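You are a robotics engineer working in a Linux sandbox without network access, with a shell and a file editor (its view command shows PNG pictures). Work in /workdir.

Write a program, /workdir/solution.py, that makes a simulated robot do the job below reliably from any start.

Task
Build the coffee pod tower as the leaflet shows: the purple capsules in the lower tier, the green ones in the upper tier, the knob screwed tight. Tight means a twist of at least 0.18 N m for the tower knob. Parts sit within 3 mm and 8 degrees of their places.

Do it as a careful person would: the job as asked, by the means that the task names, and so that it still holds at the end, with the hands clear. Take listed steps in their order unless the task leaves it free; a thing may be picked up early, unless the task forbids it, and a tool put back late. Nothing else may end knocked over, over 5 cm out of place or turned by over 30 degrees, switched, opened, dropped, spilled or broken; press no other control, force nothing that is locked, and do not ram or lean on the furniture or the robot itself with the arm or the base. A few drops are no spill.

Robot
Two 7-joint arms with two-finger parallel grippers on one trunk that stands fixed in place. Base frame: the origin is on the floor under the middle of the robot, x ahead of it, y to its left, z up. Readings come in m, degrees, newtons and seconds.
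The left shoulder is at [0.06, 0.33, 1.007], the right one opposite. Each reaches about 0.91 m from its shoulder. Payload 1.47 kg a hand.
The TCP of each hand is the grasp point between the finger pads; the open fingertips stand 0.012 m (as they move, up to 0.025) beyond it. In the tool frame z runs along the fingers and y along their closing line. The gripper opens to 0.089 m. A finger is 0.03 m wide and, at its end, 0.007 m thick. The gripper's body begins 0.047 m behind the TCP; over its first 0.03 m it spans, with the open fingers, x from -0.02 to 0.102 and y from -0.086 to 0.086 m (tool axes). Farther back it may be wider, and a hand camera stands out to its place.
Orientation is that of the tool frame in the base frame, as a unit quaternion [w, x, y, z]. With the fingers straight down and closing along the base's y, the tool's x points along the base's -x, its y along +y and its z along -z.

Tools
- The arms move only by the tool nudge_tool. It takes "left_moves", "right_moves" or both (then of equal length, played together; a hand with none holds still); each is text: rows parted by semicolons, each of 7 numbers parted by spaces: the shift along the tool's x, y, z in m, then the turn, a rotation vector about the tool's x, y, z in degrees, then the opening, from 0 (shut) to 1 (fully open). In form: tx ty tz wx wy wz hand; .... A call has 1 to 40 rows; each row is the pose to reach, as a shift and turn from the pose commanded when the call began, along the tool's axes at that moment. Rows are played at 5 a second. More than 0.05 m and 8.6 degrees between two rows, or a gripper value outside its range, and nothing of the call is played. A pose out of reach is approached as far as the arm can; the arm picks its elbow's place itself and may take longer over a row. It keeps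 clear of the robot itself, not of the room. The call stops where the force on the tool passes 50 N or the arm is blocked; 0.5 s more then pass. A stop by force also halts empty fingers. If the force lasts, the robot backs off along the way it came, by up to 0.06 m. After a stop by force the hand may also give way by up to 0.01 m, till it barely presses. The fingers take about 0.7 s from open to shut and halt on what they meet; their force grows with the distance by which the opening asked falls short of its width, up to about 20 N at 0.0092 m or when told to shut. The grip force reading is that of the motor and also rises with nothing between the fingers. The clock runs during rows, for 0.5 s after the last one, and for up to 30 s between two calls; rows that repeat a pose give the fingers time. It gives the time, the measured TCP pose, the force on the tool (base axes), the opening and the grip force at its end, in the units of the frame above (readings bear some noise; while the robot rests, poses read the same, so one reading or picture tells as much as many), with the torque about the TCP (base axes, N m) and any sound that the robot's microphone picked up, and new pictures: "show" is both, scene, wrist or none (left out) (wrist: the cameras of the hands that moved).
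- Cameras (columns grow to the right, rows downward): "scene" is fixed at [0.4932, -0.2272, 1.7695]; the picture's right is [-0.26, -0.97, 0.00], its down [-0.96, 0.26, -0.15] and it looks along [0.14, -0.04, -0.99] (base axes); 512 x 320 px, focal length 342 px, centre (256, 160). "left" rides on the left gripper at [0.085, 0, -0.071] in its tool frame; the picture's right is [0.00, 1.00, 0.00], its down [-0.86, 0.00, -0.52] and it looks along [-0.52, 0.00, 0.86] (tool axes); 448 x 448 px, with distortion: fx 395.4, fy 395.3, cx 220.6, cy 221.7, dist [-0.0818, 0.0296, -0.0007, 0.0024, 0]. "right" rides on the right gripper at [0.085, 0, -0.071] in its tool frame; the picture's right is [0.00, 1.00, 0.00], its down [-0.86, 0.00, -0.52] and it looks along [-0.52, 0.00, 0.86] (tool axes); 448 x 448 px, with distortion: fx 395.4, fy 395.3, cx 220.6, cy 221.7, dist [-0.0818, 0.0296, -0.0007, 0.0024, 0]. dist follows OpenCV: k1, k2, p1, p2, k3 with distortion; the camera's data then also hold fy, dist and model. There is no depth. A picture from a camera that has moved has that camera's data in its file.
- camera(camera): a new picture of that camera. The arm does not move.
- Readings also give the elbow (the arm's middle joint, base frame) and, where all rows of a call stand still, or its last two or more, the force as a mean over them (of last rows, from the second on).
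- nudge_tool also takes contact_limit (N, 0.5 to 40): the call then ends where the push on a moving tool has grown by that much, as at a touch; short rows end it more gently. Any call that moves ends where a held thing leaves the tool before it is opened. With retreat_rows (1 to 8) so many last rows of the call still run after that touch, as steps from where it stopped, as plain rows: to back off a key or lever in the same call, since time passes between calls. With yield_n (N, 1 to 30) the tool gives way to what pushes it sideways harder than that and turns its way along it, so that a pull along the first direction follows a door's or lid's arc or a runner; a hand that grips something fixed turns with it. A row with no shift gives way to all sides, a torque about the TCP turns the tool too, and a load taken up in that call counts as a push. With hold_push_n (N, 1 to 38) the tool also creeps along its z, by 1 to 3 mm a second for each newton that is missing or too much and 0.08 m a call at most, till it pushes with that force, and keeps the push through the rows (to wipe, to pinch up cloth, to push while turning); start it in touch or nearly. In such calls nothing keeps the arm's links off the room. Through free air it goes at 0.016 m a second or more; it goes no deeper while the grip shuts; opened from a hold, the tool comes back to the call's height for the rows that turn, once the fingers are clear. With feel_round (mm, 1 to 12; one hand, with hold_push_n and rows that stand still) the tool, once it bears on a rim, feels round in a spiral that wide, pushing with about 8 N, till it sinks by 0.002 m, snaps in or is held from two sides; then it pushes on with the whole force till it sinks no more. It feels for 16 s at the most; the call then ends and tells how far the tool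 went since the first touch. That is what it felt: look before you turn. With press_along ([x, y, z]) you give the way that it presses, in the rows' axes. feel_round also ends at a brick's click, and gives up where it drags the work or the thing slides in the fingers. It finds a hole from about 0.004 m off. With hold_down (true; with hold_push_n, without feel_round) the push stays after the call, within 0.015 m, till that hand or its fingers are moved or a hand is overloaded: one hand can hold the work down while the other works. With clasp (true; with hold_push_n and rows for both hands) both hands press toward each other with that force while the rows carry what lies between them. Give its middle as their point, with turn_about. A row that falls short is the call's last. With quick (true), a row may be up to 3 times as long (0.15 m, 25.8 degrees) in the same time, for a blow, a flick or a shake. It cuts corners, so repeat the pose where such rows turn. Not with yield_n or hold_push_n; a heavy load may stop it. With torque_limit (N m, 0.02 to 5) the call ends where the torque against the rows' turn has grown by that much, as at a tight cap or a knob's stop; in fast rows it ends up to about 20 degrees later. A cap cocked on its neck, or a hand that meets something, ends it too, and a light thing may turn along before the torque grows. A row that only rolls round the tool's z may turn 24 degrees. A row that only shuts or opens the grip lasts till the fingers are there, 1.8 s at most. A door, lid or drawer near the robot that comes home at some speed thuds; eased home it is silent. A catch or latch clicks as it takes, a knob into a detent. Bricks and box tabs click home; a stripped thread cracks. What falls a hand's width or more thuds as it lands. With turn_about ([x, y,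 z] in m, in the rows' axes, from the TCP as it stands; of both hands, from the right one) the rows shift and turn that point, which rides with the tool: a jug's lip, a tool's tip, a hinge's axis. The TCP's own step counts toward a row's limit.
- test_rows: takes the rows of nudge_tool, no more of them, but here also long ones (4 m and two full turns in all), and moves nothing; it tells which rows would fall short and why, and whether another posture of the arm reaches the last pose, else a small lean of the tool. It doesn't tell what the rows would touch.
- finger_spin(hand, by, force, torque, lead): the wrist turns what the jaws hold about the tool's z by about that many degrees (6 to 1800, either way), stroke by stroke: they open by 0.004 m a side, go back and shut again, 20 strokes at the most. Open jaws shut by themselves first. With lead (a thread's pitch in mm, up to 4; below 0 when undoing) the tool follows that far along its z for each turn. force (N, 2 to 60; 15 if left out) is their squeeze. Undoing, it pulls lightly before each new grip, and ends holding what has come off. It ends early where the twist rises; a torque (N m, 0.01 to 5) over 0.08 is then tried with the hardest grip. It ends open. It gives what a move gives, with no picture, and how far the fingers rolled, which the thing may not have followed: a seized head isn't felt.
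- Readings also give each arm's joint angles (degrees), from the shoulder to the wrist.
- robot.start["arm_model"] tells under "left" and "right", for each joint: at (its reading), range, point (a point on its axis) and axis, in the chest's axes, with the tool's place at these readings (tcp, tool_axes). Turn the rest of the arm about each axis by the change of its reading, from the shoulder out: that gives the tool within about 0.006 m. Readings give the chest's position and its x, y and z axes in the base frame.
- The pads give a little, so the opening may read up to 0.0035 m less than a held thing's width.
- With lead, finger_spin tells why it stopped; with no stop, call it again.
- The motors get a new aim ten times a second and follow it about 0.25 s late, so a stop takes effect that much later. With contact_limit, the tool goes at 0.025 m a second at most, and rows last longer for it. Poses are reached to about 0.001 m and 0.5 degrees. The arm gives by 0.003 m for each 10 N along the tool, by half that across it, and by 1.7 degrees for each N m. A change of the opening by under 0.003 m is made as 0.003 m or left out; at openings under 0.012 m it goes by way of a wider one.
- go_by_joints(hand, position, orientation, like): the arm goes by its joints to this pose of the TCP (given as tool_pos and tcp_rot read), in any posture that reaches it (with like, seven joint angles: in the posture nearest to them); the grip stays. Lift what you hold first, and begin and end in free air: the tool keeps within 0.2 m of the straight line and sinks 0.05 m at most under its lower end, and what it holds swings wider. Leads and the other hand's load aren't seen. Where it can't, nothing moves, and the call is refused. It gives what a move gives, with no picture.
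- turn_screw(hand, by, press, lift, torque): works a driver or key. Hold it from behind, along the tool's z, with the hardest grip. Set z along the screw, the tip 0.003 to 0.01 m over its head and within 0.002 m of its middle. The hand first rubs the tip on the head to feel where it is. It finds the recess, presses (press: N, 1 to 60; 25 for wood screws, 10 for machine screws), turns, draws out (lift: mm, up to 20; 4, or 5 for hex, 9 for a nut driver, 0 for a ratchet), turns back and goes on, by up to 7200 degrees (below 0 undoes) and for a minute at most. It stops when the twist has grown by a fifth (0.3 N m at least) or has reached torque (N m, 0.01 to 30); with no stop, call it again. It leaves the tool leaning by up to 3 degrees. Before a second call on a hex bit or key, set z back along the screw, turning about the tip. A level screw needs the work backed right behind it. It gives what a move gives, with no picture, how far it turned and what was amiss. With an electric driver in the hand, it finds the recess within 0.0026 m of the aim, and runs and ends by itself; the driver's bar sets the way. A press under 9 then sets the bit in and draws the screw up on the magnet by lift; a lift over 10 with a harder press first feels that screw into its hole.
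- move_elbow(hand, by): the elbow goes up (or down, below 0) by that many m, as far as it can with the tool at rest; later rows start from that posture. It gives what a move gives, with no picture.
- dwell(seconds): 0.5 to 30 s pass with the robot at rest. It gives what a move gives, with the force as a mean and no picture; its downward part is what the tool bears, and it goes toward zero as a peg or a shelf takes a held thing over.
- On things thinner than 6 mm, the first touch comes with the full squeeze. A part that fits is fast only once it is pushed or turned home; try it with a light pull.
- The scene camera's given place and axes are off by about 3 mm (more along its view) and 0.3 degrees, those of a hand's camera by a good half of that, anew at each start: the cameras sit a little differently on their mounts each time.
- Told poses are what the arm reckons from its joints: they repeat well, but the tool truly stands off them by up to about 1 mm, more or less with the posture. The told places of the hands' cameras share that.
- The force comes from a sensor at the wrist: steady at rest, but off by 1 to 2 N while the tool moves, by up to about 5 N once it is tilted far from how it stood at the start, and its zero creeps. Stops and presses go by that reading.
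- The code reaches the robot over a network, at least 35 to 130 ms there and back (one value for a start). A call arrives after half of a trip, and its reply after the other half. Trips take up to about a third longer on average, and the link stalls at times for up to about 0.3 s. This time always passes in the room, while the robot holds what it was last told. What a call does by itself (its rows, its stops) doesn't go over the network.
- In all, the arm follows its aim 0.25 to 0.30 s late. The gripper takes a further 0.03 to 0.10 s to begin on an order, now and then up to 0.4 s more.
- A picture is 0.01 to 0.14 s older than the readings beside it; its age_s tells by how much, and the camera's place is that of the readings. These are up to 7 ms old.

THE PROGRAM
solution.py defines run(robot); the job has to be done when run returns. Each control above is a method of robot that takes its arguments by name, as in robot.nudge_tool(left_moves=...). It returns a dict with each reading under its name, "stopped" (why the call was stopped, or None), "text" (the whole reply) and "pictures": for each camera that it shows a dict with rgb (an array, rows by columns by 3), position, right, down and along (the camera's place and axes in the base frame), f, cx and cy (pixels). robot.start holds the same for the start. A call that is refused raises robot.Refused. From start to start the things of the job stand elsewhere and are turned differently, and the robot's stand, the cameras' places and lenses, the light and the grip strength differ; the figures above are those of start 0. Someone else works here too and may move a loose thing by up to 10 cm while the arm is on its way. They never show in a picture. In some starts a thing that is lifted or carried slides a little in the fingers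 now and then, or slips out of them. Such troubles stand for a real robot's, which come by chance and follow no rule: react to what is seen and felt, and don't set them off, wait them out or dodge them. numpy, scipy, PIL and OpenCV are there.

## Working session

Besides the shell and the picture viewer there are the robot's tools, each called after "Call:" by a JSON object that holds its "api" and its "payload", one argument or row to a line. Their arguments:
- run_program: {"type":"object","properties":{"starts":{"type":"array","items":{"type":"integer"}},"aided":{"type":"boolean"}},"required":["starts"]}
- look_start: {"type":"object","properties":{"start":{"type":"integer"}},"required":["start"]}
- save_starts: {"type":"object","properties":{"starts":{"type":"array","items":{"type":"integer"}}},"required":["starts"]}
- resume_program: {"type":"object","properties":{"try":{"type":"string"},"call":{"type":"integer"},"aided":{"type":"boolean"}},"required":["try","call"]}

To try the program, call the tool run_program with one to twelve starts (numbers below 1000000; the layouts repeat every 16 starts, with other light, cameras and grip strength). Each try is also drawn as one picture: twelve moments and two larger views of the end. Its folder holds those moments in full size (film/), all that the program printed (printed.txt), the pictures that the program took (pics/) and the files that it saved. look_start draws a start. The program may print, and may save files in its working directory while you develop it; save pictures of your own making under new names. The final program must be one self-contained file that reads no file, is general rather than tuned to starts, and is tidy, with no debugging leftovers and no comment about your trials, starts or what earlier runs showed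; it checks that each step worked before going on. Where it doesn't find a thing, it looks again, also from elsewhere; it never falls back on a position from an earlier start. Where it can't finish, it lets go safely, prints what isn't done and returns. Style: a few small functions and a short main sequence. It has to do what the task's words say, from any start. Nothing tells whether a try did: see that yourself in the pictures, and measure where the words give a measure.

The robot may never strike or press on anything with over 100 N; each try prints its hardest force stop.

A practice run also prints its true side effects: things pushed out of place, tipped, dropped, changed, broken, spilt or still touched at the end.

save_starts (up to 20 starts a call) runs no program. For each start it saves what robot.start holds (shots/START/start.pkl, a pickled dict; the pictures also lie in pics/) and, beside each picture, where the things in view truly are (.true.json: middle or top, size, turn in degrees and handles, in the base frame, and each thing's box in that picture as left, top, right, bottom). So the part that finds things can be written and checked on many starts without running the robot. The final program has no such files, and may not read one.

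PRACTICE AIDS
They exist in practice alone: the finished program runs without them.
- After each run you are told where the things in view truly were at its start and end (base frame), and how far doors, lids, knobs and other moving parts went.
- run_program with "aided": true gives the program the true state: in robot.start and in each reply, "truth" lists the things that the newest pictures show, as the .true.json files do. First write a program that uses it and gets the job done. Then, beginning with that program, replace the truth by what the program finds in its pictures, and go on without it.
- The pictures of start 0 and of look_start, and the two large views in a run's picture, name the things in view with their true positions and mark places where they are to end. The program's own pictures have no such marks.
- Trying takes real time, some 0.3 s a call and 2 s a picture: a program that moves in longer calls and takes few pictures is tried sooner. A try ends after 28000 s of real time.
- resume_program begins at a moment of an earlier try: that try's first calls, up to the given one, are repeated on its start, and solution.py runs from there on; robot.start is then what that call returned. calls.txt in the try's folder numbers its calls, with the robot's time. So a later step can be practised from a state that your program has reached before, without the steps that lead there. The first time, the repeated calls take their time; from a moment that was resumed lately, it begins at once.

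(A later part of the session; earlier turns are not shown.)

Call:
{"api": "run_program", "payload": {
  "starts": [112,113,114,115,119,135,126,123,120,122,118,117],
  "aided": true
}}

```text
start 112: the program ran to its end; ended at 169 s after 121 calls; force stops 0; side effects: pressed on wall left with the arm or base; picture: runs/031_start112/film.png
truly, at the start (base frame, m): pod tower base middle [0.72, -0.282, 0.799], turned -94.0 degrees; pod tier middle [0.796, -0.11, 0.755], turned 0.0 degrees; purple coffee capsule middle [0.491, -0.078, 0.762], turned 42.0 degrees; purple coffee capsule middle [0.623, -0.043, 0.762], turned -92.0 degrees; purple coffee capsule middle [0.535, -0.287, 0.762], turned -79.0 degrees; purple coffee capsule middle [0.512, -0.507, 0.762], turned 110.0 degrees; pod tier middle [0.79, -0.462, 0.755], turned -99.0 degrees; green coffee capsule middle [0.482, -0.431, 0.762], turned -173.0 degrees; green coffee capsule middle [0.46, -0.185, 0.762], turned -18.0 degrees; green coffee capsule middle [0.641, -0.459, 0.762], turned 140.0 degrees; green coffee capsule middle [0.593, -0.129, 0.762], turned 164.0 degrees; spacer sleeve middle [0.607, -0.211, 0.756], turned -52.0 degrees; tower knob middle [0.6, -0.358, 0.755], turned 150.0 degrees; label middle [0.66, 0.065, 0.815], turned -90.0 degrees; label feeder middle [0.696, 0.065, 0.777], turned -90.0 degrees; mailer right inner wall middle [0.603, 0.182, 0.741], turned to 0.0 degrees (shut 90.0, open 0.0)
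truly, at the end (base frame, m): pod tower base middle [0.781, -0.313, 0.799], turned -95.0 degrees; pod tier middle [0.796, -0.11, 0.755], turned 0.0 degrees; purple coffee capsule middle [0.491, -0.078, 0.762], turned 42.0 degrees; purple coffee capsule middle [0.623, -0.043, 0.762], turned -92.0 degrees; purple coffee capsule middle [0.535, -0.287, 0.762], turned -79.0 degrees; purple coffee capsule middle [0.512, -0.507, 0.762], turned 110.0 degrees; pod tier middle [0.79, -0.462, 0.755], turned -99.0 degrees; green coffee capsule middle [0.482, -0.431, 0.762], turned -173.0 degrees; green coffee capsule middle [0.46, -0.185, 0.762], turned -18.0 degrees; green coffee capsule middle [0.641, -0.459, 0.762], turned 140.0 degrees; green coffee capsule middle [0.593, -0.129, 0.762], turned 164.0 degrees; spacer sleeve middle [0.607, -0.211, 0.756], turned -52.0 degrees; tower knob middle [0.6, -0.358, 0.755], turned 150.0 degrees; mailer right outer wall middle [0.603, 0.257, 0.741], turned to 0.0 degrees (shut 90.0, open 0.0); mailer right wall top middle [0.603, 0.219, 0.741], turned to 0.0 degrees (shut 90.0, open 0.0)
truly, parts that move: mailer right inner wall turns from 90 (shut) to 0 (open) degrees: 0 at the start, 0 to 0 on the way, 0 at the end; mailer right outer wall turns from 90 (shut) to 0 (open) degrees: 0 at the start, 0 to 0 on the way, 0 at the end; mailer right wall top turns from 90 (shut) to 0 (open) degrees: 0 at the start, 0 to 0 on the way, 0 at the end; mailer front wall turns from 90 (shut) to 0 (open) degrees: 0 at the start, 0 to 0 on the way, 0 at the end; mailer right front ear turns from 90 (shut) to 0 (open) degrees: -0 at the start, -0 to -0 on the way, -0 at the end
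Held up: the base is not where it was seen.
Held up: the right hand fell short of its pose.
Held up: stopped in row 6 (right hand): the arm was blocked (forearm on something outside); the commanded pose is now the measured one.
Held up: stopped in row 10 (right hand): the arm was blocked (forearm on something outside); the commanded pose is now the measured one.
Held up: stopped in row 2 (right hand): the arm was blocked (forearm on something outside); the commanded pose is now the measured one.
Held up: stopped in row 6 (right hand): the arm was blocked (forearm on something outside); the commanded pose is now the measured one.
Held up: stopped in row 1 (right hand): the arm was blocked; the commanded pose is now the measured one.
Held up: stopped in row 10 (right hand): the arm was blocked (forearm on something outside); the commanded pose is now the measured one.
Held up: stopped in row 2 (right hand): the arm was blocked (forearm on something outside); the commanded pose is now the measured one.
Held up: stopped in row 2 (right hand): the arm was blocked (forearm on something outside); the commanded pose is now the measured one.
Not done: placing part 1 (tier), placing part 2 (purple capsule), placing part 3 (purple capsule), placing part 4 (purple capsule), placing part 5 (purple capsule), placing part 6 (spacer), placing part 7 (tier), placing part 8 (green capsule), placing part 9 (green capsule), placing part 10 (green capsule), placing part 11 (green capsule), placing part 12 (knob), tightening the knob.

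start 113: the program ran to its end; ended at 640 s after 332 calls; force stops 0; side effects: none; picture: runs/031_start113/film.png
truly, at the start (base frame, m): pod tower base middle [0.65, -0.24, 0.799], turned 175.0 degrees; pod tier middle [0.674, -0.061, 0.755], turned -58.0 degrees; purple coffee capsule middle [0.468, -0.229, 0.762], turned 16.0 degrees; purple coffee capsule middle [0.526, -0.34, 0.762], turned -60.0 degrees; purple coffee capsule middle [0.444, -0.025, 0.762], turned -89.0 degrees; purple coffee capsule middle [0.399, -0.468, 0.762], turned 34.0 degrees; pod tier middle [0.691, -0.458, 0.755], turned 88.0 degrees; green coffee capsule middle [0.363, -0.376, 0.762], turned 44.0 degrees; green coffee capsule middle [0.426, 0.072, 0.762], turned 8.0 degrees; green coffee capsule middle [0.5, -0.435, 0.762], turned 22.0 degrees; green coffee capsule middle [0.375, -0.283, 0.762], turned 89.0 degrees; spacer sleeve middle [0.408, -0.203, 0.756], turned 76.0 degrees; tower knob middle [0.444, -0.336, 0.755], turned 152.0 degrees; label middle [0.561, 0.115, 0.815], turned -90.0 degrees; label feeder middle [0.596, 0.115, 0.777], turned -90.0 degrees; mailer right inner wall middle [0.503, 0.232, 0.741], turned to 0.0 degrees (shut 90.0, open 0.0)
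truly, at the end (base frame, m): pod tower base middle [0.65, -0.24, 0.798], turned 180.0 degrees; pod tier middle [0.65, -0.24, 0.769], turned -91.0 degrees; purple coffee capsule middle [0.614, -0.202, 0.779], turned 18.0 degrees; purple coffee capsule middle [0.688, -0.204, 0.779], turned -57.0 degrees; purple coffee capsule middle [0.611, -0.276, 0.779], turned -90.0 degrees; pod tier middle [0.65, -0.24, 0.831], turned 90.0 degrees; green coffee capsule middle [0.612, -0.276, 0.841], turned -35.0 degrees; green coffee capsule middle [0.687, -0.278, 0.841], turned -12.0 degrees; green coffee capsule middle [0.687, -0.204, 0.841], turned -137.0 degrees; green coffee capsule middle [0.614, -0.202, 0.841], turned 180.0 degrees; spacer sleeve middle [0.65, -0.24, 0.8], turned 90.0 degrees; tower knob middle [0.65, -0.24, 0.867], turned -121.0 degrees; mailer right inner wall middle [0.503, 0.232, 0.741], turned to 0.0 degrees (shut 90.0, open 0.0); label middle [0.561, 0.115, 0.815], turned -90.0 degrees
truly, parts that move: mailer right inner wall turns from 90 (shut) to 0 (open) degrees: 0 at the start, 0 to 0 on the way, 0 at the end; mailer right lid wing turns from 90 (shut) to 0 (open) degrees: 0 at the start, 0 to 0 on the way, 0 at the end; mailer right outer wall turns from 90 (shut) to 0 (open) degrees: 0 at the start, 0 to 0 on the way, 0 at the end; mailer right wall top turns from 90 (shut) to 0 (open) degrees: 0 at the start, 0 to 0 on the way, 0 at the end; mailer right front ear turns from 90 (shut) to 0 (open) degrees: -0 at the start, -0 to -0 on the way, -0 at the end; mailer back wall turns from 90 (shut) to 0 (open) degrees: -0 at the start, -0 to -0 on the way, -0 at the end; mailer front wall turns from 90 (shut) to 0 (open) degrees: 0 at the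 start, 0 to 0 on the way, 0 at the end
The tower is built and its knob is tight.

start 114: the program ran to its end; ended at 617 s after 346 calls; force stops 0; side effects: none; picture: runs/031_start114/film.png
truly, at the start (base frame, m): pod tower base middle [0.553, -0.211, 0.799], turned 92.0 degrees; pod tier middle [0.535, -0.053, 0.755], turned 76.0 degrees; purple coffee capsule middle [0.392, -0.01, 0.762], turned -68.0 degrees; purple coffee capsule middle [0.426, -0.312, 0.762], turned -33.0 degrees; purple coffee capsule middle [0.329, 0.084, 0.762], turned -149.0 degrees; purple coffee capsule middle [0.369, -0.42, 0.762], turned -105.0 degrees; pod tier middle [0.617, -0.4, 0.755], turned -156.0 degrees; green coffee capsule middle [0.439, -0.222, 0.762], turned 47.0 degrees; green coffee capsule middle [0.391, -0.094, 0.762], turned -110.0 degrees; green coffee capsule middle [0.663, -0.207, 0.762], turned -46.0 degrees; green coffee capsule middle [0.331, -0.201, 0.762], turned -59.0 degrees; spacer sleeve middle [0.647, -0.12, 0.756], turned -96.0 degrees; tower knob middle [0.47, -0.446, 0.755], turned 6.0 degrees; label middle [0.511, 0.115, 0.815], turned -90.0 degrees; label feeder middle [0.546, 0.115, 0.777], turned -90.0 degrees; mailer right inner wall middle [0.453, 0.232, 0.741], turned to 0.0 degrees (shut 90.0, open 0.0)
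truly, at the end (base frame, m): pod tower base middle [0.553, -0.211, 0.798], turned 92.0 degrees; pod tier middle [0.552, -0.211, 0.769], turned 91.0 degrees; purple coffee capsule middle [0.516, -0.248, 0.779], turned -71.0 degrees; purple coffee capsule middle [0.515, -0.175, 0.779], turned 10.0 degrees; purple coffee capsule middle [0.588, -0.173, 0.779], turned -118.0 degrees; purple coffee capsule middle [0.591, -0.247, 0.779], turned -141.0 degrees; pod tier middle [0.553, -0.211, 0.831], turned -178.0 degrees; green coffee capsule middle [0.514, -0.174, 0.841], turned 43.0 degrees; green coffee capsule middle [0.517, -0.248, 0.841], turned -48.0 degrees; green coffee capsule middle [0.588, -0.173, 0.841], turned -30.0 degrees; green coffee capsule middle [0.591, -0.246, 0.841], turned 16.0 degrees; spacer sleeve middle [0.553, -0.211, 0.8], turned -88.0 degrees; tower knob middle [0.553, -0.211, 0.867], turned 39.0 degrees; mailer front wall middle [0.352, 0.445, 0.741], turned to 0.0 degrees (shut 90.0, open 0.0); mailer middle [0.453, 0.445, 0.741], turned -90.0 degrees; mailer right front ear middle [0.353, 0.315, 0.741], turned to -0.0 degrees (shut 90.0, open 0.0)
truly, parts that move: mailer right inner wall turns from 90 (shut) to 0 (open) degrees: 0 at the start, 0 to 0 on the way, 0 at the end; mailer right outer wall turns from 90 (shut) to 0 (open) degrees: 0 at the start, 0 to 0 on the way, 0 at the end; mailer front wall turns from 90 (shut) to 0 (open) degrees: 0 at the start, 0 to 0 on the way, 0 at the end; mailer right front ear turns from 90 (shut) to 0 (open) degrees: -0 at the start, -0 to -0 on the way, -0 at the end
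The tower is built and its knob is tight.

start 115: the program ran to its end; ended at 628 s after 333 calls; force stops 0; side effects: none; picture: runs/031_start115/film.png
truly, at the start (base frame, m): pod tower base middle [0.705, -0.192, 0.799], turned -87.0 degrees; pod tier middle [0.712, -0.027, 0.755], turned -95.0 degrees; purple coffee capsule middle [0.514, 0.077, 0.762], turned -22.0 degrees; purple coffee capsule middle [0.439, -0.123, 0.762], turned -26.0 degrees; purple coffee capsule middle [0.566, -0.094, 0.762], turned 64.0 degrees; purple coffee capsule middle [0.4, -0.316, 0.762], turned -40.0 degrees; pod tier middle [0.69, -0.373, 0.755], turned -91.0 degrees; green coffee capsule middle [0.432, -0.43, 0.762], turned 40.0 degrees; green coffee capsule middle [0.416, 0.055, 0.762], turned -56.0 degrees; green coffee capsule middle [0.544, -0.181, 0.762], turned -154.0 degrees; green coffee capsule middle [0.44, -0.031, 0.762], turned -64.0 degrees; spacer sleeve middle [0.537, -0.421, 0.756], turned 73.0 degrees; tower knob middle [0.486, -0.344, 0.755], turned 37.0 degrees; label middle [0.61, 0.165, 0.815], turned -90.0 degrees; label feeder middle [0.646, 0.165, 0.777], turned -90.0 degrees; mailer right inner wall middle [0.553, 0.282, 0.741], turned to 0.0 degrees (shut 90.0, open 0.0)
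truly, at the end (base frame, m): pod tower base middle [0.703, -0.192, 0.798], turned -91.0 degrees; pod tier middle [0.704, -0.192, 0.769], turned -91.0 degrees; purple coffee capsule middle [0.666, -0.228, 0.779], turned 38.0 degrees; purple coffee capsule middle [0.667, -0.153, 0.779], turned -42.0 degrees; purple coffee capsule middle [0.741, -0.155, 0.779], turned 52.0 degrees; purple coffee capsule middle [0.74, -0.229, 0.779], turned 37.0 degrees; pod tier middle [0.703, -0.192, 0.831], turned -91.0 degrees; green coffee capsule middle [0.666, -0.227, 0.841], turned 35.0 degrees; green coffee capsule middle [0.74, -0.229, 0.841], turned -59.0 degrees; green coffee capsule middle [0.741, -0.155, 0.841], turned -157.0 degrees; green coffee capsule middle [0.666, -0.154, 0.841], turned -67.0 degrees; tower knob middle [0.703, -0.192, 0.867], turned 25.0 degrees; mailer right outer wall middle [0.553, 0.357, 0.741], turned to 0.0 degrees (shut 90.0, open 0.0); mailer right wall top middle [0.553, 0.319, 0.741], turned to 0.0 degrees (shut 90.0, open 0.0); mailer right inner wall middle [0.553, 0.282, 0.741], turned to 0.0 degrees (shut 90.0, open 0.0); label middle [0.61, 0.165, 0.815], turned -90.0 degrees
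truly, parts that move: mailer right inner wall turns from 90 (shut) to 0 (open) degrees: 0 at the start, 0 to 0 on the way, 0 at the end; mailer right outer wall turns from 90 (shut) to 0 (open) degrees: 0 at the start, 0 to 0 on the way, 0 at the end; mailer right wall top turns from 90 (shut) to 0 (open) degrees: 0 at the start, 0 to 0 on the way, 0 at the end; mailer right front ear turns from 90 (shut) to 0 (open) degrees: -0 at the start, -0 to -0 on the way, -0 at the end
The tower is built and its knob is tight.

start 119: the program ran to its end; ended at 715 s after 355 calls; force stops 0; side effects: none; picture: runs/031_start119/film.png
truly, at the start (base frame, m): pod tower base middle [0.628, -0.295, 0.799], turned 86.0 degrees; pod tier middle [0.616, -0.09, 0.755], turned -85.0 degrees; purple coffee capsule middle [0.392, -0.164, 0.762], turned 114.0 degrees; purple coffee capsule middle [0.368, -0.258, 0.762], turned 7.0 degrees; purple coffee capsule middle [0.345, -0.498, 0.762], turned -90.0 degrees; purple coffee capsule middle [0.385, -0.41, 0.762], turned -121.0 degrees; pod tier middle [0.634, -0.437, 0.755], turned -86.0 degrees; green coffee capsule middle [0.463, -0.288, 0.762], turned -175.0 degrees; green coffee capsule middle [0.49, -0.133, 0.762], turned 15.0 degrees; green coffee capsule middle [0.485, -0.534, 0.762], turned 52.0 degrees; green coffee capsule middle [0.376, -0.007, 0.762], turned 90.0 degrees; spacer sleeve middle [0.529, -0.299, 0.756], turned -96.0 degrees; tower knob middle [0.631, -0.539, 0.755], turned -23.0 degrees; label middle [0.51, 0.065, 0.815], turned -90.0 degrees; label feeder middle [0.546, 0.065, 0.777], turned -90.0 degrees
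truly, at the end (base frame, m): pod tower base middle [0.627, -0.295, 0.798], turned 85.0 degrees; pod tier middle [0.627, -0.294, 0.831], turned -95.0 degrees; purple coffee capsule middle [0.587, -0.329, 0.779], turned 52.0 degrees; purple coffee capsule middle [0.666, -0.262, 0.779], turned 44.0 degrees; purple coffee capsule middle [0.661, -0.336, 0.779], turned 127.0 degrees; purple coffee capsule middle [0.592, -0.256, 0.779], turned 20.0 degrees; pod tier middle [0.627, -0.295, 0.769], turned -94.0 degrees; green coffee capsule middle [0.666, -0.261, 0.841], turned 179.0 degrees; green coffee capsule middle [0.593, -0.255, 0.841], turned -28.0 degrees; green coffee capsule middle [0.588, -0.328, 0.841], turned 31.0 degrees; green coffee capsule middle [0.66, -0.335, 0.841], turned 90.0 degrees; spacer sleeve middle [0.627, -0.294, 0.8], turned -94.0 degrees; tower knob middle [0.627, -0.295, 0.867], turned 25.0 degrees; mailer back wall middle [0.554, 0.395, 0.741], turned to -0.0 degrees (shut 90.0, open 0.0); mailer right front ear middle [0.353, 0.265, 0.741], turned to -0.0 degrees (shut 90.0, open 0.0); mailer right outer wall middle [0.453, 0.257, 0.741], turned to 0.0 degrees (shut 90.0, open 0.0)
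truly, parts that move: mailer back wall turns from 90 (shut) to 0 (open) degrees: -0 at the start, -0 to -0 on the way, -0 at the end; mailer right outer wall turns from 90 (shut) to 0 (open) degrees: 0 at the start, 0 to 0 on the way, 0 at the end; mailer right front ear turns from 90 (shut) to 0 (open) degrees: -0 at the start, -0 to -0 on the way, -0 at the end; mailer front wall turns from 90 (shut) to 0 (open) degrees: 0 at the start, 0 to 0 on the way, 0 at the end; mailer right inner wall turns from 90 (shut) to 0 (open) degrees: 0 at the start, 0 to 0 on the way, 0 at the end
The tower is built and its knob is tight.

start 135: the program ran to its end; ended at 648 s after 352 calls; force stops 0; side effects: none; picture: runs/031_start135/film.png
truly, at the start (base frame, m): pod tower base middle [0.628, -0.295, 0.799], turned 86.0 degrees; pod tier middle [0.616, -0.09, 0.755], turned -85.0 degrees; purple coffee capsule middle [0.392, -0.164, 0.762], turned 114.0 degrees; purple coffee capsule middle [0.368, -0.258, 0.762], turned 7.0 degrees; purple coffee capsule middle [0.345, -0.498, 0.762], turned -90.0 degrees; purple coffee capsule middle [0.385, -0.41, 0.762], turned -121.0 degrees; pod tier middle [0.634, -0.437, 0.755], turned -86.0 degrees; green coffee capsule middle [0.463, -0.288, 0.762], turned -175.0 degrees; green coffee capsule middle [0.49, -0.133, 0.762], turned 15.0 degrees; green coffee capsule middle [0.485, -0.534, 0.762], turned 52.0 degrees; green coffee capsule middle [0.376, -0.007, 0.762], turned 90.0 degrees; spacer sleeve middle [0.529, -0.299, 0.756], turned -96.0 degrees; tower knob middle [0.631, -0.539, 0.755], turned -23.0 degrees; label middle [0.51, 0.065, 0.815], turned -90.0 degrees; label feeder middle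 [0.546, 0.065, 0.777], turned -90.0 degrees; mailer right inner wall middle [0.453, 0.182, 0.741], turned to 0.0 degrees (shut 90.0, open 0.0)
truly, at the end (base frame, m): pod tower base middle [0.628, -0.293, 0.798], turned 82.0 degrees; pod tier middle [0.628, -0.293, 0.831], turned -98.0 degrees; purple coffee capsule middle [0.587, -0.326, 0.779], turned -163.0 degrees; purple coffee capsule middle [0.67, -0.263, 0.779], turned 32.0 degrees; purple coffee capsule middle [0.66, -0.336, 0.779], turned -18.0 degrees; purple coffee capsule middle [0.597, -0.252, 0.779], turned 18.0 degrees; pod tier middle [0.628, -0.294, 0.769], turned -98.0 degrees; green coffee capsule middle [0.67, -0.262, 0.841], turned -178.0 degrees; green coffee capsule middle [0.597, -0.252, 0.841], turned -9.0 degrees; green coffee capsule middle [0.587, -0.324, 0.841], turned 26.0 degrees; green coffee capsule middle [0.659, -0.335, 0.841], turned 124.0 degrees; tower knob middle [0.628, -0.293, 0.867], turned 12.0 degrees; mailer right outer wall middle [0.453, 0.257, 0.741], turned to 0.0 degrees (shut 90.0, open 0.0); mailer right wall top middle [0.453, 0.219, 0.741], turned to 0.0 degrees (shut 90.0, open 0.0); mailer right back ear middle [0.553, 0.265, 0.741], turned to 0.0 degrees (shut 90.0, open 0.0); mailer right inner wall middle [0.453, 0.182, 0.741], turned to 0.0 degrees (shut 90.0, open 0.0)
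truly, parts that move: mailer right inner wall turns from 90 (shut) to 0 (open) degrees: 0 at the start, 0 to 0 on the way, 0 at the end; mailer right outer wall turns from 90 (shut) to 0 (open) degrees: 0 at the start, 0 to 0 on the way, 0 at the end; mailer right back ear turns from 90 (shut) to 0 (open) degrees: 0 at the start, 0 to 0 on the way, 0 at the end; mailer right wall top turns from 90 (shut) to 0 (open) degrees: 0 at the start, 0 to 0 on the way, 0 at the end; mailer front wall turns from 90 (shut) to 0 (open) degrees: 0 at the start, 0 to 0 on the way, 0 at the end; mailer back wall turns from 90 (shut) to 0 (open) degrees: -0 at the start, -0 to -0 on the way, -0 at the end
The tower is built and its knob is tight.

start 126: the program ran to its end; ended at 660 s after 369 calls; force stops 0; side effects: none; picture: runs/031_start126/film.png
truly, at the start (base frame, m): pod tower base middle [0.653, -0.269, 0.799], turned 141.0 degrees; pod tier middle [0.665, -0.1, 0.755], turned -82.0 degrees; purple coffee capsule middle [0.437, 0.033, 0.762], turned -173.0 degrees; purple coffee capsule middle [0.461, -0.369, 0.762], turned -25.0 degrees; purple coffee capsule middle [0.527, -0.276, 0.762], turned -6.0 degrees; purple coffee capsule middle [0.442, -0.284, 0.762], turned -85.0 degrees; pod tier middle [0.635, -0.478, 0.755], turned -89.0 degrees; green coffee capsule middle [0.385, -0.461, 0.762], turned -168.0 degrees; green coffee capsule middle [0.501, -0.086, 0.762], turned -148.0 degrees; green coffee capsule middle [0.477, -0.492, 0.762], turned 3.0 degrees; green coffee capsule middle [0.465, -0.195, 0.762], turned -168.0 degrees; spacer sleeve middle [0.365, -0.288, 0.756], turned 113.0 degrees; tower knob middle [0.39, -0.075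, 0.755], turned 24.0 degrees; label middle [0.561, 0.065, 0.815], turned -90.0 degrees; label feeder middle [0.596, 0.065, 0.777], turned -90.0 degrees
truly, at the end (base frame, m): pod tower base middle [0.653, -0.269, 0.798], turned 141.0 degrees; pod tier middle [0.654, -0.269, 0.769], turned -129.0 degrees; purple coffee capsule middle [0.659, -0.32, 0.779], turned -110.0 degrees; purple coffee capsule middle [0.602, -0.274, 0.779], turned -33.0 degrees; purple coffee capsule middle [0.704, -0.263, 0.779], turned -7.0 degrees; purple coffee capsule middle [0.647, -0.216, 0.779], turned -52.0 degrees; pod tier middle [0.653, -0.269, 0.831], turned -129.0 degrees; green coffee capsule middle [0.646, -0.218, 0.841], turned -89.0 degrees; green coffee capsule middle [0.6, -0.275, 0.841], turned -30.0 degrees; green coffee capsule middle [0.704, -0.264, 0.841], turned 177.0 degrees; spacer sleeve middle [0.653, -0.269, 0.8], turned 141.0 degrees; tower knob middle [0.653, -0.269, 0.867], turned -141.0 degrees; mailer front wall middle [0.402, 0.395, 0.741], turned to 0.0 degrees (shut 90.0, open 0.0); mailer left front ear middle [0.403, 0.525, 0.741], turned to -0.0 degrees (shut 90.0, open 0.0); mailer middle [0.503, 0.395, 0.741], turned -90.0 degrees; mailer left outer wall middle [0.503, 0.533, 0.741], turned to 0.0 degrees (shut 90.0, open 0.0)
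truly, parts that move: mailer front wall turns from 90 (shut) to 0 (open) degrees: 0 at the start, 0 to 0 on the way, 0 at the end; mailer right front ear turns from 90 (shut) to 0 (open) degrees: -0 at the start, -0 to -0 on the way, -0 at the end; mailer left front ear turns from 90 (shut) to 0 (open) degrees: -0 at the start, -0 to -0 on the way, -0 at the end; mailer right inner wall turns from 90 (shut) to 0 (open) degrees: 0 at the start, 0 to 0 on the way, 0 at the end; mailer left outer wall turns from 90 (shut) to 0 (open) degrees: 0 at the start, 0 to 0 on the way, 0 at the end
Held up: the right hand fell short of its pose.
The tower is built and its knob is tight.

start 123: the program ran to its end; ended at 621 s after 339 calls; force stops 0; side effects: none; picture: runs/031_start123/film.png
truly, at the start (base frame, m): pod tower base middle [0.622, -0.208, 0.799], turned -122.0 degrees; pod tier middle [0.636, -0.035, 0.755], turned -167.0 degrees; purple coffee capsule middle [0.424, -0.062, 0.762], turned 179.0 degrees; purple coffee capsule middle [0.783, -0.266, 0.762], turned -166.0 degrees; purple coffee capsule middle [0.508, -0.038, 0.762], turned -57.0 degrees; purple coffee capsule middle [0.411, -0.151, 0.762], turned 101.0 degrees; pod tier middle [0.731, -0.387, 0.755], turned -83.0 degrees; green coffee capsule middle [0.488, -0.163, 0.762], turned -163.0 degrees; green coffee capsule middle [0.759, -0.087, 0.762], turned -132.0 degrees; green coffee capsule middle [0.615, -0.351, 0.762], turned -84.0 degrees; green coffee capsule middle [0.455, 0.057, 0.762], turned 164.0 degrees; spacer sleeve middle [0.508, -0.364, 0.756], turned 79.0 degrees; tower knob middle [0.444, -0.321, 0.755], turned 154.0 degrees; label middle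 [0.61, 0.165, 0.815], turned -90.0 degrees; label feeder middle [0.646, 0.165, 0.777], turned -90.0 degrees
truly, at the end (base frame, m): pod tower base middle [0.623, -0.208, 0.798], turned -125.0 degrees; pod tier middle [0.623, -0.208, 0.769], turned 146.0 degrees; purple coffee capsule middle [0.634, -0.259, 0.779], turned -155.0 degrees; purple coffee capsule middle [0.675, -0.197, 0.779], turned 123.0 degrees; purple coffee capsule middle [0.613, -0.157, 0.779], turned -11.0 degrees; purple coffee capsule middle [0.573, -0.218, 0.779], turned 103.0 degrees; pod tier middle [0.623, -0.208, 0.831], turned -124.0 degrees; green coffee capsule middle [0.675, -0.198, 0.841], turned -121.0 degrees; green coffee capsule middle [0.573, -0.218, 0.841], turned -127.0 degrees; green coffee capsule middle [0.613, -0.156, 0.841], turned -11.0 degrees; green coffee capsule middle [0.634, -0.259, 0.841], turned 161.0 degrees; tower knob middle [0.623, -0.208, 0.867], turned -158.0 degrees; mailer right inner wall middle [0.553, 0.282, 0.741], turned to 0.0 degrees (shut 90.0, open 0.0); label middle [0.61, 0.165, 0.815], turned -90.0 degrees
truly, parts that move: mailer right inner wall turns from 90 (shut) to 0 (open) degrees: 0 at the start, 0 to 0 on the way, 0 at the end; mailer right outer wall turns from 90 (shut) to 0 (open) degrees: 0 at the start, 0 to 0 on the way, 0 at the end; mailer right wall top turns from 90 (shut) to 0 (open) degrees: 0 at the start, 0 to 0 on the way, 0 at the end; mailer right front ear turns from 90 (shut) to 0 (open) degrees: -0 at the start, -0 to -0 on the way, -0 at the end; mailer right lid wing turns from 90 (shut) to 0 (open) degrees: 0 at the start, 0 to 0 on the way, 0 at the end
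The tower is built and its knob is tight.

start 120: the program ran to its end; ended at 654 s after 331 calls; force stops 0; side effects: none; picture: runs/031_start120/film.png
truly, at the start (base frame, m): pod tower base middle [0.615, -0.2, 0.799], turned 110.0 degrees; pod tier middle [0.612, -0.019, 0.755], turned -2.0 degrees; purple coffee capsule middle [0.419, 0.109, 0.762], turned 139.0 degrees; purple coffee capsule middle [0.323, -0.263, 0.762], turned -8.0 degrees; purple coffee capsule middle [0.445, -0.046, 0.762], turned 103.0 degrees; purple coffee capsule middle [0.476, -0.316, 0.762], turned -92.0 degrees; pod tier middle [0.646, -0.364, 0.755], turned 81.0 degrees; green coffee capsule middle [0.504, -0.42, 0.762], turned -138.0 degrees; green coffee capsule middle [0.319, -0.096, 0.762], turned -41.0 degrees; green coffee capsule middle [0.4, -0.363, 0.762], turned -100.0 degrees; green coffee capsule middle [0.321, -0.36, 0.762], turned 144.0 degrees; spacer sleeve middle [0.476, -0.147, 0.756], turned 91.0 degrees; tower knob middle [0.405, -0.182, 0.755], turned 90.0 degrees; label middle [0.51, 0.165, 0.815], turned -90.0 degrees; label feeder middle [0.546, 0.165, 0.777], turned -90.0 degrees
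truly, at the end (base frame, m): pod tower base middle [0.615, -0.2, 0.798], turned 109.0 degrees; pod tier middle [0.615, -0.2, 0.831], turned 20.0 degrees; purple coffee capsule middle [0.638, -0.153, 0.779], turned -178.0 degrees; purple coffee capsule middle [0.663, -0.221, 0.779], turned -63.0 degrees; purple coffee capsule middle [0.595, -0.248, 0.779], turned 177.0 degrees; purple coffee capsule middle [0.569, -0.178, 0.779], turned -97.0 degrees; pod tier middle [0.615, -0.2, 0.769], turned 111.0 degrees; green coffee capsule middle [0.593, -0.246, 0.841], turned -115.0 degrees; spacer sleeve middle [0.615, -0.2, 0.8], turned 110.0 degrees; tower knob middle [0.615, -0.2, 0.867], turned -129.0 degrees; label middle [0.51, 0.165, 0.815], turned -90.0 degrees; label feeder middle [0.546, 0.165, 0.777], turned -90.0 degrees
truly, parts that move: mailer right inner wall turns from 90 (shut) to 0 (open) degrees: 0 at the start, 0 to 0 on the way, 0 at the end; mailer right outer wall turns from 90 (shut) to 0 (open) degrees: 0 at the start, 0 to 0 on the way, 0 at the end; mailer right wall top turns from 90 (shut) to 0 (open) degrees: 0 at the start, 0 to 0 on the way, 0 at the end; mailer right front ear turns from 90 (shut) to 0 (open) degrees: -0 at the start, -0 to -0 on the way, -0 at the end; mailer front wall turns from 90 (shut) to 0 (open) degrees: 0 at the start, 0 to 0 on the way, 0 at the end
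The tower is built and its knob is tight.

start 122: the program ran to its end; ended at 711 s after 378 calls; force stops 0; side effects: none; picture: runs/031_start122/film.png
truly, at the start (base frame, m): pod tower base middle [0.529, -0.21, 0.799], turned 9.0 degrees; pod tier middle [0.679, -0.039, 0.755], turned -168.0 degrees; purple coffee capsule middle [0.545, -0.03, 0.762], turned -27.0 degrees; purple coffee capsule middle [0.53, -0.345, 0.762], turned -43.0 degrees; purple coffee capsule middle [0.439, -0.019, 0.762], turned -169.0 degrees; purple coffee capsule middle [0.396, -0.464, 0.762], turned -130.0 degrees; pod tier middle [0.673, -0.428, 0.755], turned 46.0 degrees; green coffee capsule middle [0.385, -0.302, 0.762], turned -52.0 degrees; green coffee capsule middle [0.408, -0.15, 0.762], turned -86.0 degrees; green coffee capsule middle [0.477, -0.438, 0.762], turned -6.0 degrees; green coffee capsule middle [0.442, 0.062, 0.762], turned 131.0 degrees; spacer sleeve middle [0.375, 0.051, 0.756], turned -83.0 degrees; tower knob middle [0.458, -0.318, 0.755], turned -94.0 degrees; label middle [0.56, 0.115, 0.815], turned -90.0 degrees; label feeder middle [0.596, 0.115, 0.777], turned -90.0 degrees
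truly, at the end (base frame, m): pod tower base middle [0.525, -0.209, 0.798], turned 7.0 degrees; pod tier middle [0.525, -0.209, 0.769], turned -172.0 degrees; purple coffee capsule middle [0.483, -0.178, 0.779], turned -42.0 degrees; purple coffee capsule middle [0.556, -0.167, 0.779], turned -47.0 degrees; purple coffee capsule middle [0.494, -0.251, 0.779], turned -161.0 degrees; pod tier middle [0.525, -0.208, 0.831], turned 8.0 degrees; green coffee capsule middle [0.567, -0.239, 0.841], turned -55.0 degrees; green coffee capsule middle [0.556, -0.166, 0.841], turned -136.0 degrees; green coffee capsule middle [0.483, -0.178, 0.841], turned -72.0 degrees; green coffee capsule middle [0.494, -0.25, 0.841], turned 168.0 degrees; spacer sleeve middle [0.525, -0.209, 0.8], turned -82.0 degrees; tower knob middle [0.525, -0.209, 0.867], turned 86.0 degrees; mailer right inner wall middle [0.503, 0.232, 0.741], turned to 0.0 degrees (shut 90.0, open 0.0); mailer right back ear middle [0.603, 0.315, 0.741], turned to 0.0 degrees (shut 90.0, open 0.0); label middle [0.56, 0.115, 0.815], turned -90.0 degrees
truly, parts that move: mailer right inner wall turns from 90 (shut) to 0 (open) degrees: 0 at the start, 0 to 0 on the way, 0 at the end; mailer right back ear turns from 90 (shut) to 0 (open) degrees: 0 at the start, 0 to 0 on the way, 0 at the end; mailer right outer wall turns from 90 (shut) to 0 (open) degrees: 0 at the start, 0 to 0 on the way, 0 at the end; mailer front wall turns from 90 (shut) to 0 (open) degrees: 0 at the start, 0 to 0 on the way, 0 at the end; mailer right front ear turns from 90 (shut) to 0 (open) degrees: -0 at the start, -0 to -0 on the way, -0 at the end; mailer right wall top turns from 90 (shut) to 0 (open) degrees: 0 at the start, 0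 to 0 on the way, 0 at the end
The tower is built and its knob is tight.

start 118: the program ran to its end; ended at 702 s after 375 calls; force stops 0; side effects: none; picture: runs/031_start118/film.png
truly, at the start (base frame, m): pod tower base middle [0.721, -0.188, 0.799], turned -92.0 degrees; pod tier middle [0.792, -0.03, 0.755], turned -94.0 degrees; purple coffee capsule middle [0.561, -0.067, 0.762], turned 180.0 degrees; purple coffee capsule middle [0.493, -0.255, 0.762], turned -164.0 degrees; purple coffee capsule middle [0.569, 0.071, 0.762], turned 6.0 degrees; purple coffee capsule middle [0.506, -0.343, 0.762], turned -116.0 degrees; pod tier middle [0.777, -0.341, 0.755], turned -73.0 degrees; green coffee capsule middle [0.594, -0.412, 0.762], turned 76.0 degrees; green coffee capsule middle [0.826, -0.145, 0.762], turned 169.0 degrees; green coffee capsule middle [0.59, -0.282, 0.762], turned -65.0 degrees; green coffee capsule middle [0.634, -0.055, 0.762], turned 89.0 degrees; spacer sleeve middle [0.792, 0.117, 0.756], turned -44.0 degrees; tower knob middle [0.481, -0.097, 0.755], turned 63.0 degrees; label middle [0.661, 0.165, 0.815], turned -90.0 degrees; label feeder middle [0.696, 0.165, 0.777], turned -90.0 degrees
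truly, at the end (base frame, m): pod tower base middle [0.72, -0.189, 0.798], turned -94.0 degrees; pod tier middle [0.72, -0.189, 0.831], turned -93.0 degrees; purple coffee capsule middle [0.685, -0.15, 0.779], turned 120.0 degrees; purple coffee capsule middle [0.681, -0.224, 0.779], turned -165.0 degrees; purple coffee capsule middle [0.759, -0.154, 0.779], turned 9.0 degrees; purple coffee capsule middle [0.755, -0.228, 0.779], turned -172.0 degrees; pod tier middle [0.72, -0.189, 0.769], turned -4.0 degrees; green coffee capsule middle [0.754, -0.227, 0.841], turned 131.0 degrees; green coffee capsule middle [0.757, -0.154, 0.841], turned -137.0 degrees; green coffee capsule middle [0.681, -0.223, 0.841], turned -31.0 degrees; green coffee capsule middle [0.685, -0.15, 0.841], turned 80.0 degrees; spacer sleeve middle [0.72, -0.189, 0.8], turned -4.0 degrees; tower knob middle [0.72, -0.189, 0.867], turned -139.0 degrees; mailer right inner wall middle [0.603, 0.282, 0.741], turned to 0.0 degrees (shut 90.0, open 0.0)
truly, parts that move: mailer right outer wall turns from 90 (shut) to 0 (open) degrees: 0 at the start, 0 to 0 on the way, 0 at the end; mailer right wall top turns from 90 (shut) to 0 (open) degrees: 0 at the start, 0 to 0 on the way, 0 at the end; mailer right inner wall turns from 90 (shut) to 0 (open) degrees: 0 at the start, 0 to 0 on the way, 0 at the end; mailer right front ear turns from 90 (shut) to 0 (open) degrees: -0 at the start, -0 to -0 on the way, -0 at the end; mailer front wall turns from 90 (shut) to 0 (open) degrees: 0 at the start, 0 to 0 on the way, 0 at the end
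The tower is built and its knob is tight.

start 117: the program ran to its end; ended at 940 s after 507 calls; force stops 0; side effects: none; picture: runs/031_start117/film.png
truly, at the start (base frame, m): pod tower base middle [0.542, -0.203, 0.799], turned -103.0 degrees; pod tier middle [0.593, -0.007, 0.755], turned -117.0 degrees; purple coffee capsule middle [0.351, 0.033, 0.762], turned -90.0 degrees; purple coffee capsule middle [0.4, -0.38, 0.762], turned 99.0 degrees; purple coffee capsule middle [0.35, -0.093, 0.762], turned 87.0 degrees; purple coffee capsule middle [0.321, -0.405, 0.762], turned 96.0 degrees; pod tier middle [0.601, -0.379, 0.755], turned 104.0 degrees; green coffee capsule middle [0.433, -0.056, 0.762], turned 18.0 degrees; green coffee capsule middle [0.368, 0.133, 0.762], turned 73.0 degrees; green coffee capsule middle [0.374, -0.257, 0.762], turned 90.0 degrees; green coffee capsule middle [0.379, -0.178, 0.762], turned 117.0 degrees; spacer sleeve middle [0.319, -0.244, 0.756], turned -113.0 degrees; tower knob middle [0.654, -0.197, 0.755], turned 144.0 degrees; label middle [0.51, 0.165, 0.815], turned -90.0 degrees; label feeder middle [0.546, 0.165, 0.777], turned -90.0 degrees; pod tower leaflet middle [0.826, -0.078, 0.873], turned -90.0 degrees
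truly, at the end (base frame, m): pod tower base middle [0.541, -0.203, 0.798], turned -104.0 degrees; pod tier middle [0.541, -0.203, 0.831], turned -104.0 degrees; purple coffee capsule middle [0.568, -0.248, 0.779], turned -34.0 degrees; purple coffee capsule middle [0.515, -0.159, 0.779], turned -173.0 degrees; purple coffee capsule middle [0.585, -0.176, 0.779], turned 80.0 degrees; purple coffee capsule middle [0.497, -0.23, 0.779], turned -72.0 degrees; pod tier middle [0.541, -0.204, 0.769], turned 76.0 degrees; green coffee capsule middle [0.568, -0.248, 0.841], turned 26.0 degrees; green coffee capsule middle [0.586, -0.176, 0.841], turned 66.0 degrees; green coffee capsule middle [0.496, -0.231, 0.841], turned 89.0 degrees; green coffee capsule middle [0.513, -0.159, 0.841], turned 150.0 degrees; tower knob middle [0.541, -0.203, 0.867], turned -160.0 degrees; label middle [0.51, 0.165, 0.815], turned -90.0 degrees; label feeder middle [0.546, 0.165, 0.777], turned -90.0 degrees
truly, parts that move: mailer right inner wall turns from 90 (shut) to 0 (open) degrees: 0 at the start, 0 to 0 on the way, 0 at the end; mailer right outer wall turns from 90 (shut) to 0 (open) degrees: 0 at the start, 0 to 0 on the way, 0 at the end; mailer right wall top turns from 90 (shut) to 0 (open) degrees: 0 at the start, 0 to 0 on the way, 0 at the end; mailer right front ear turns from 90 (shut) to 0 (open) degrees: -0 at the start, -0 to -0 on the way, -0 at the end
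Held up: stopped in row 5 (right hand): the held thing left the tool; the commanded pose is now the measured one.
Held up: stopped in row 10 (right hand): the held thing left the tool; the commanded pose is now the measured one.
The tower is built and its knob is tight.
```

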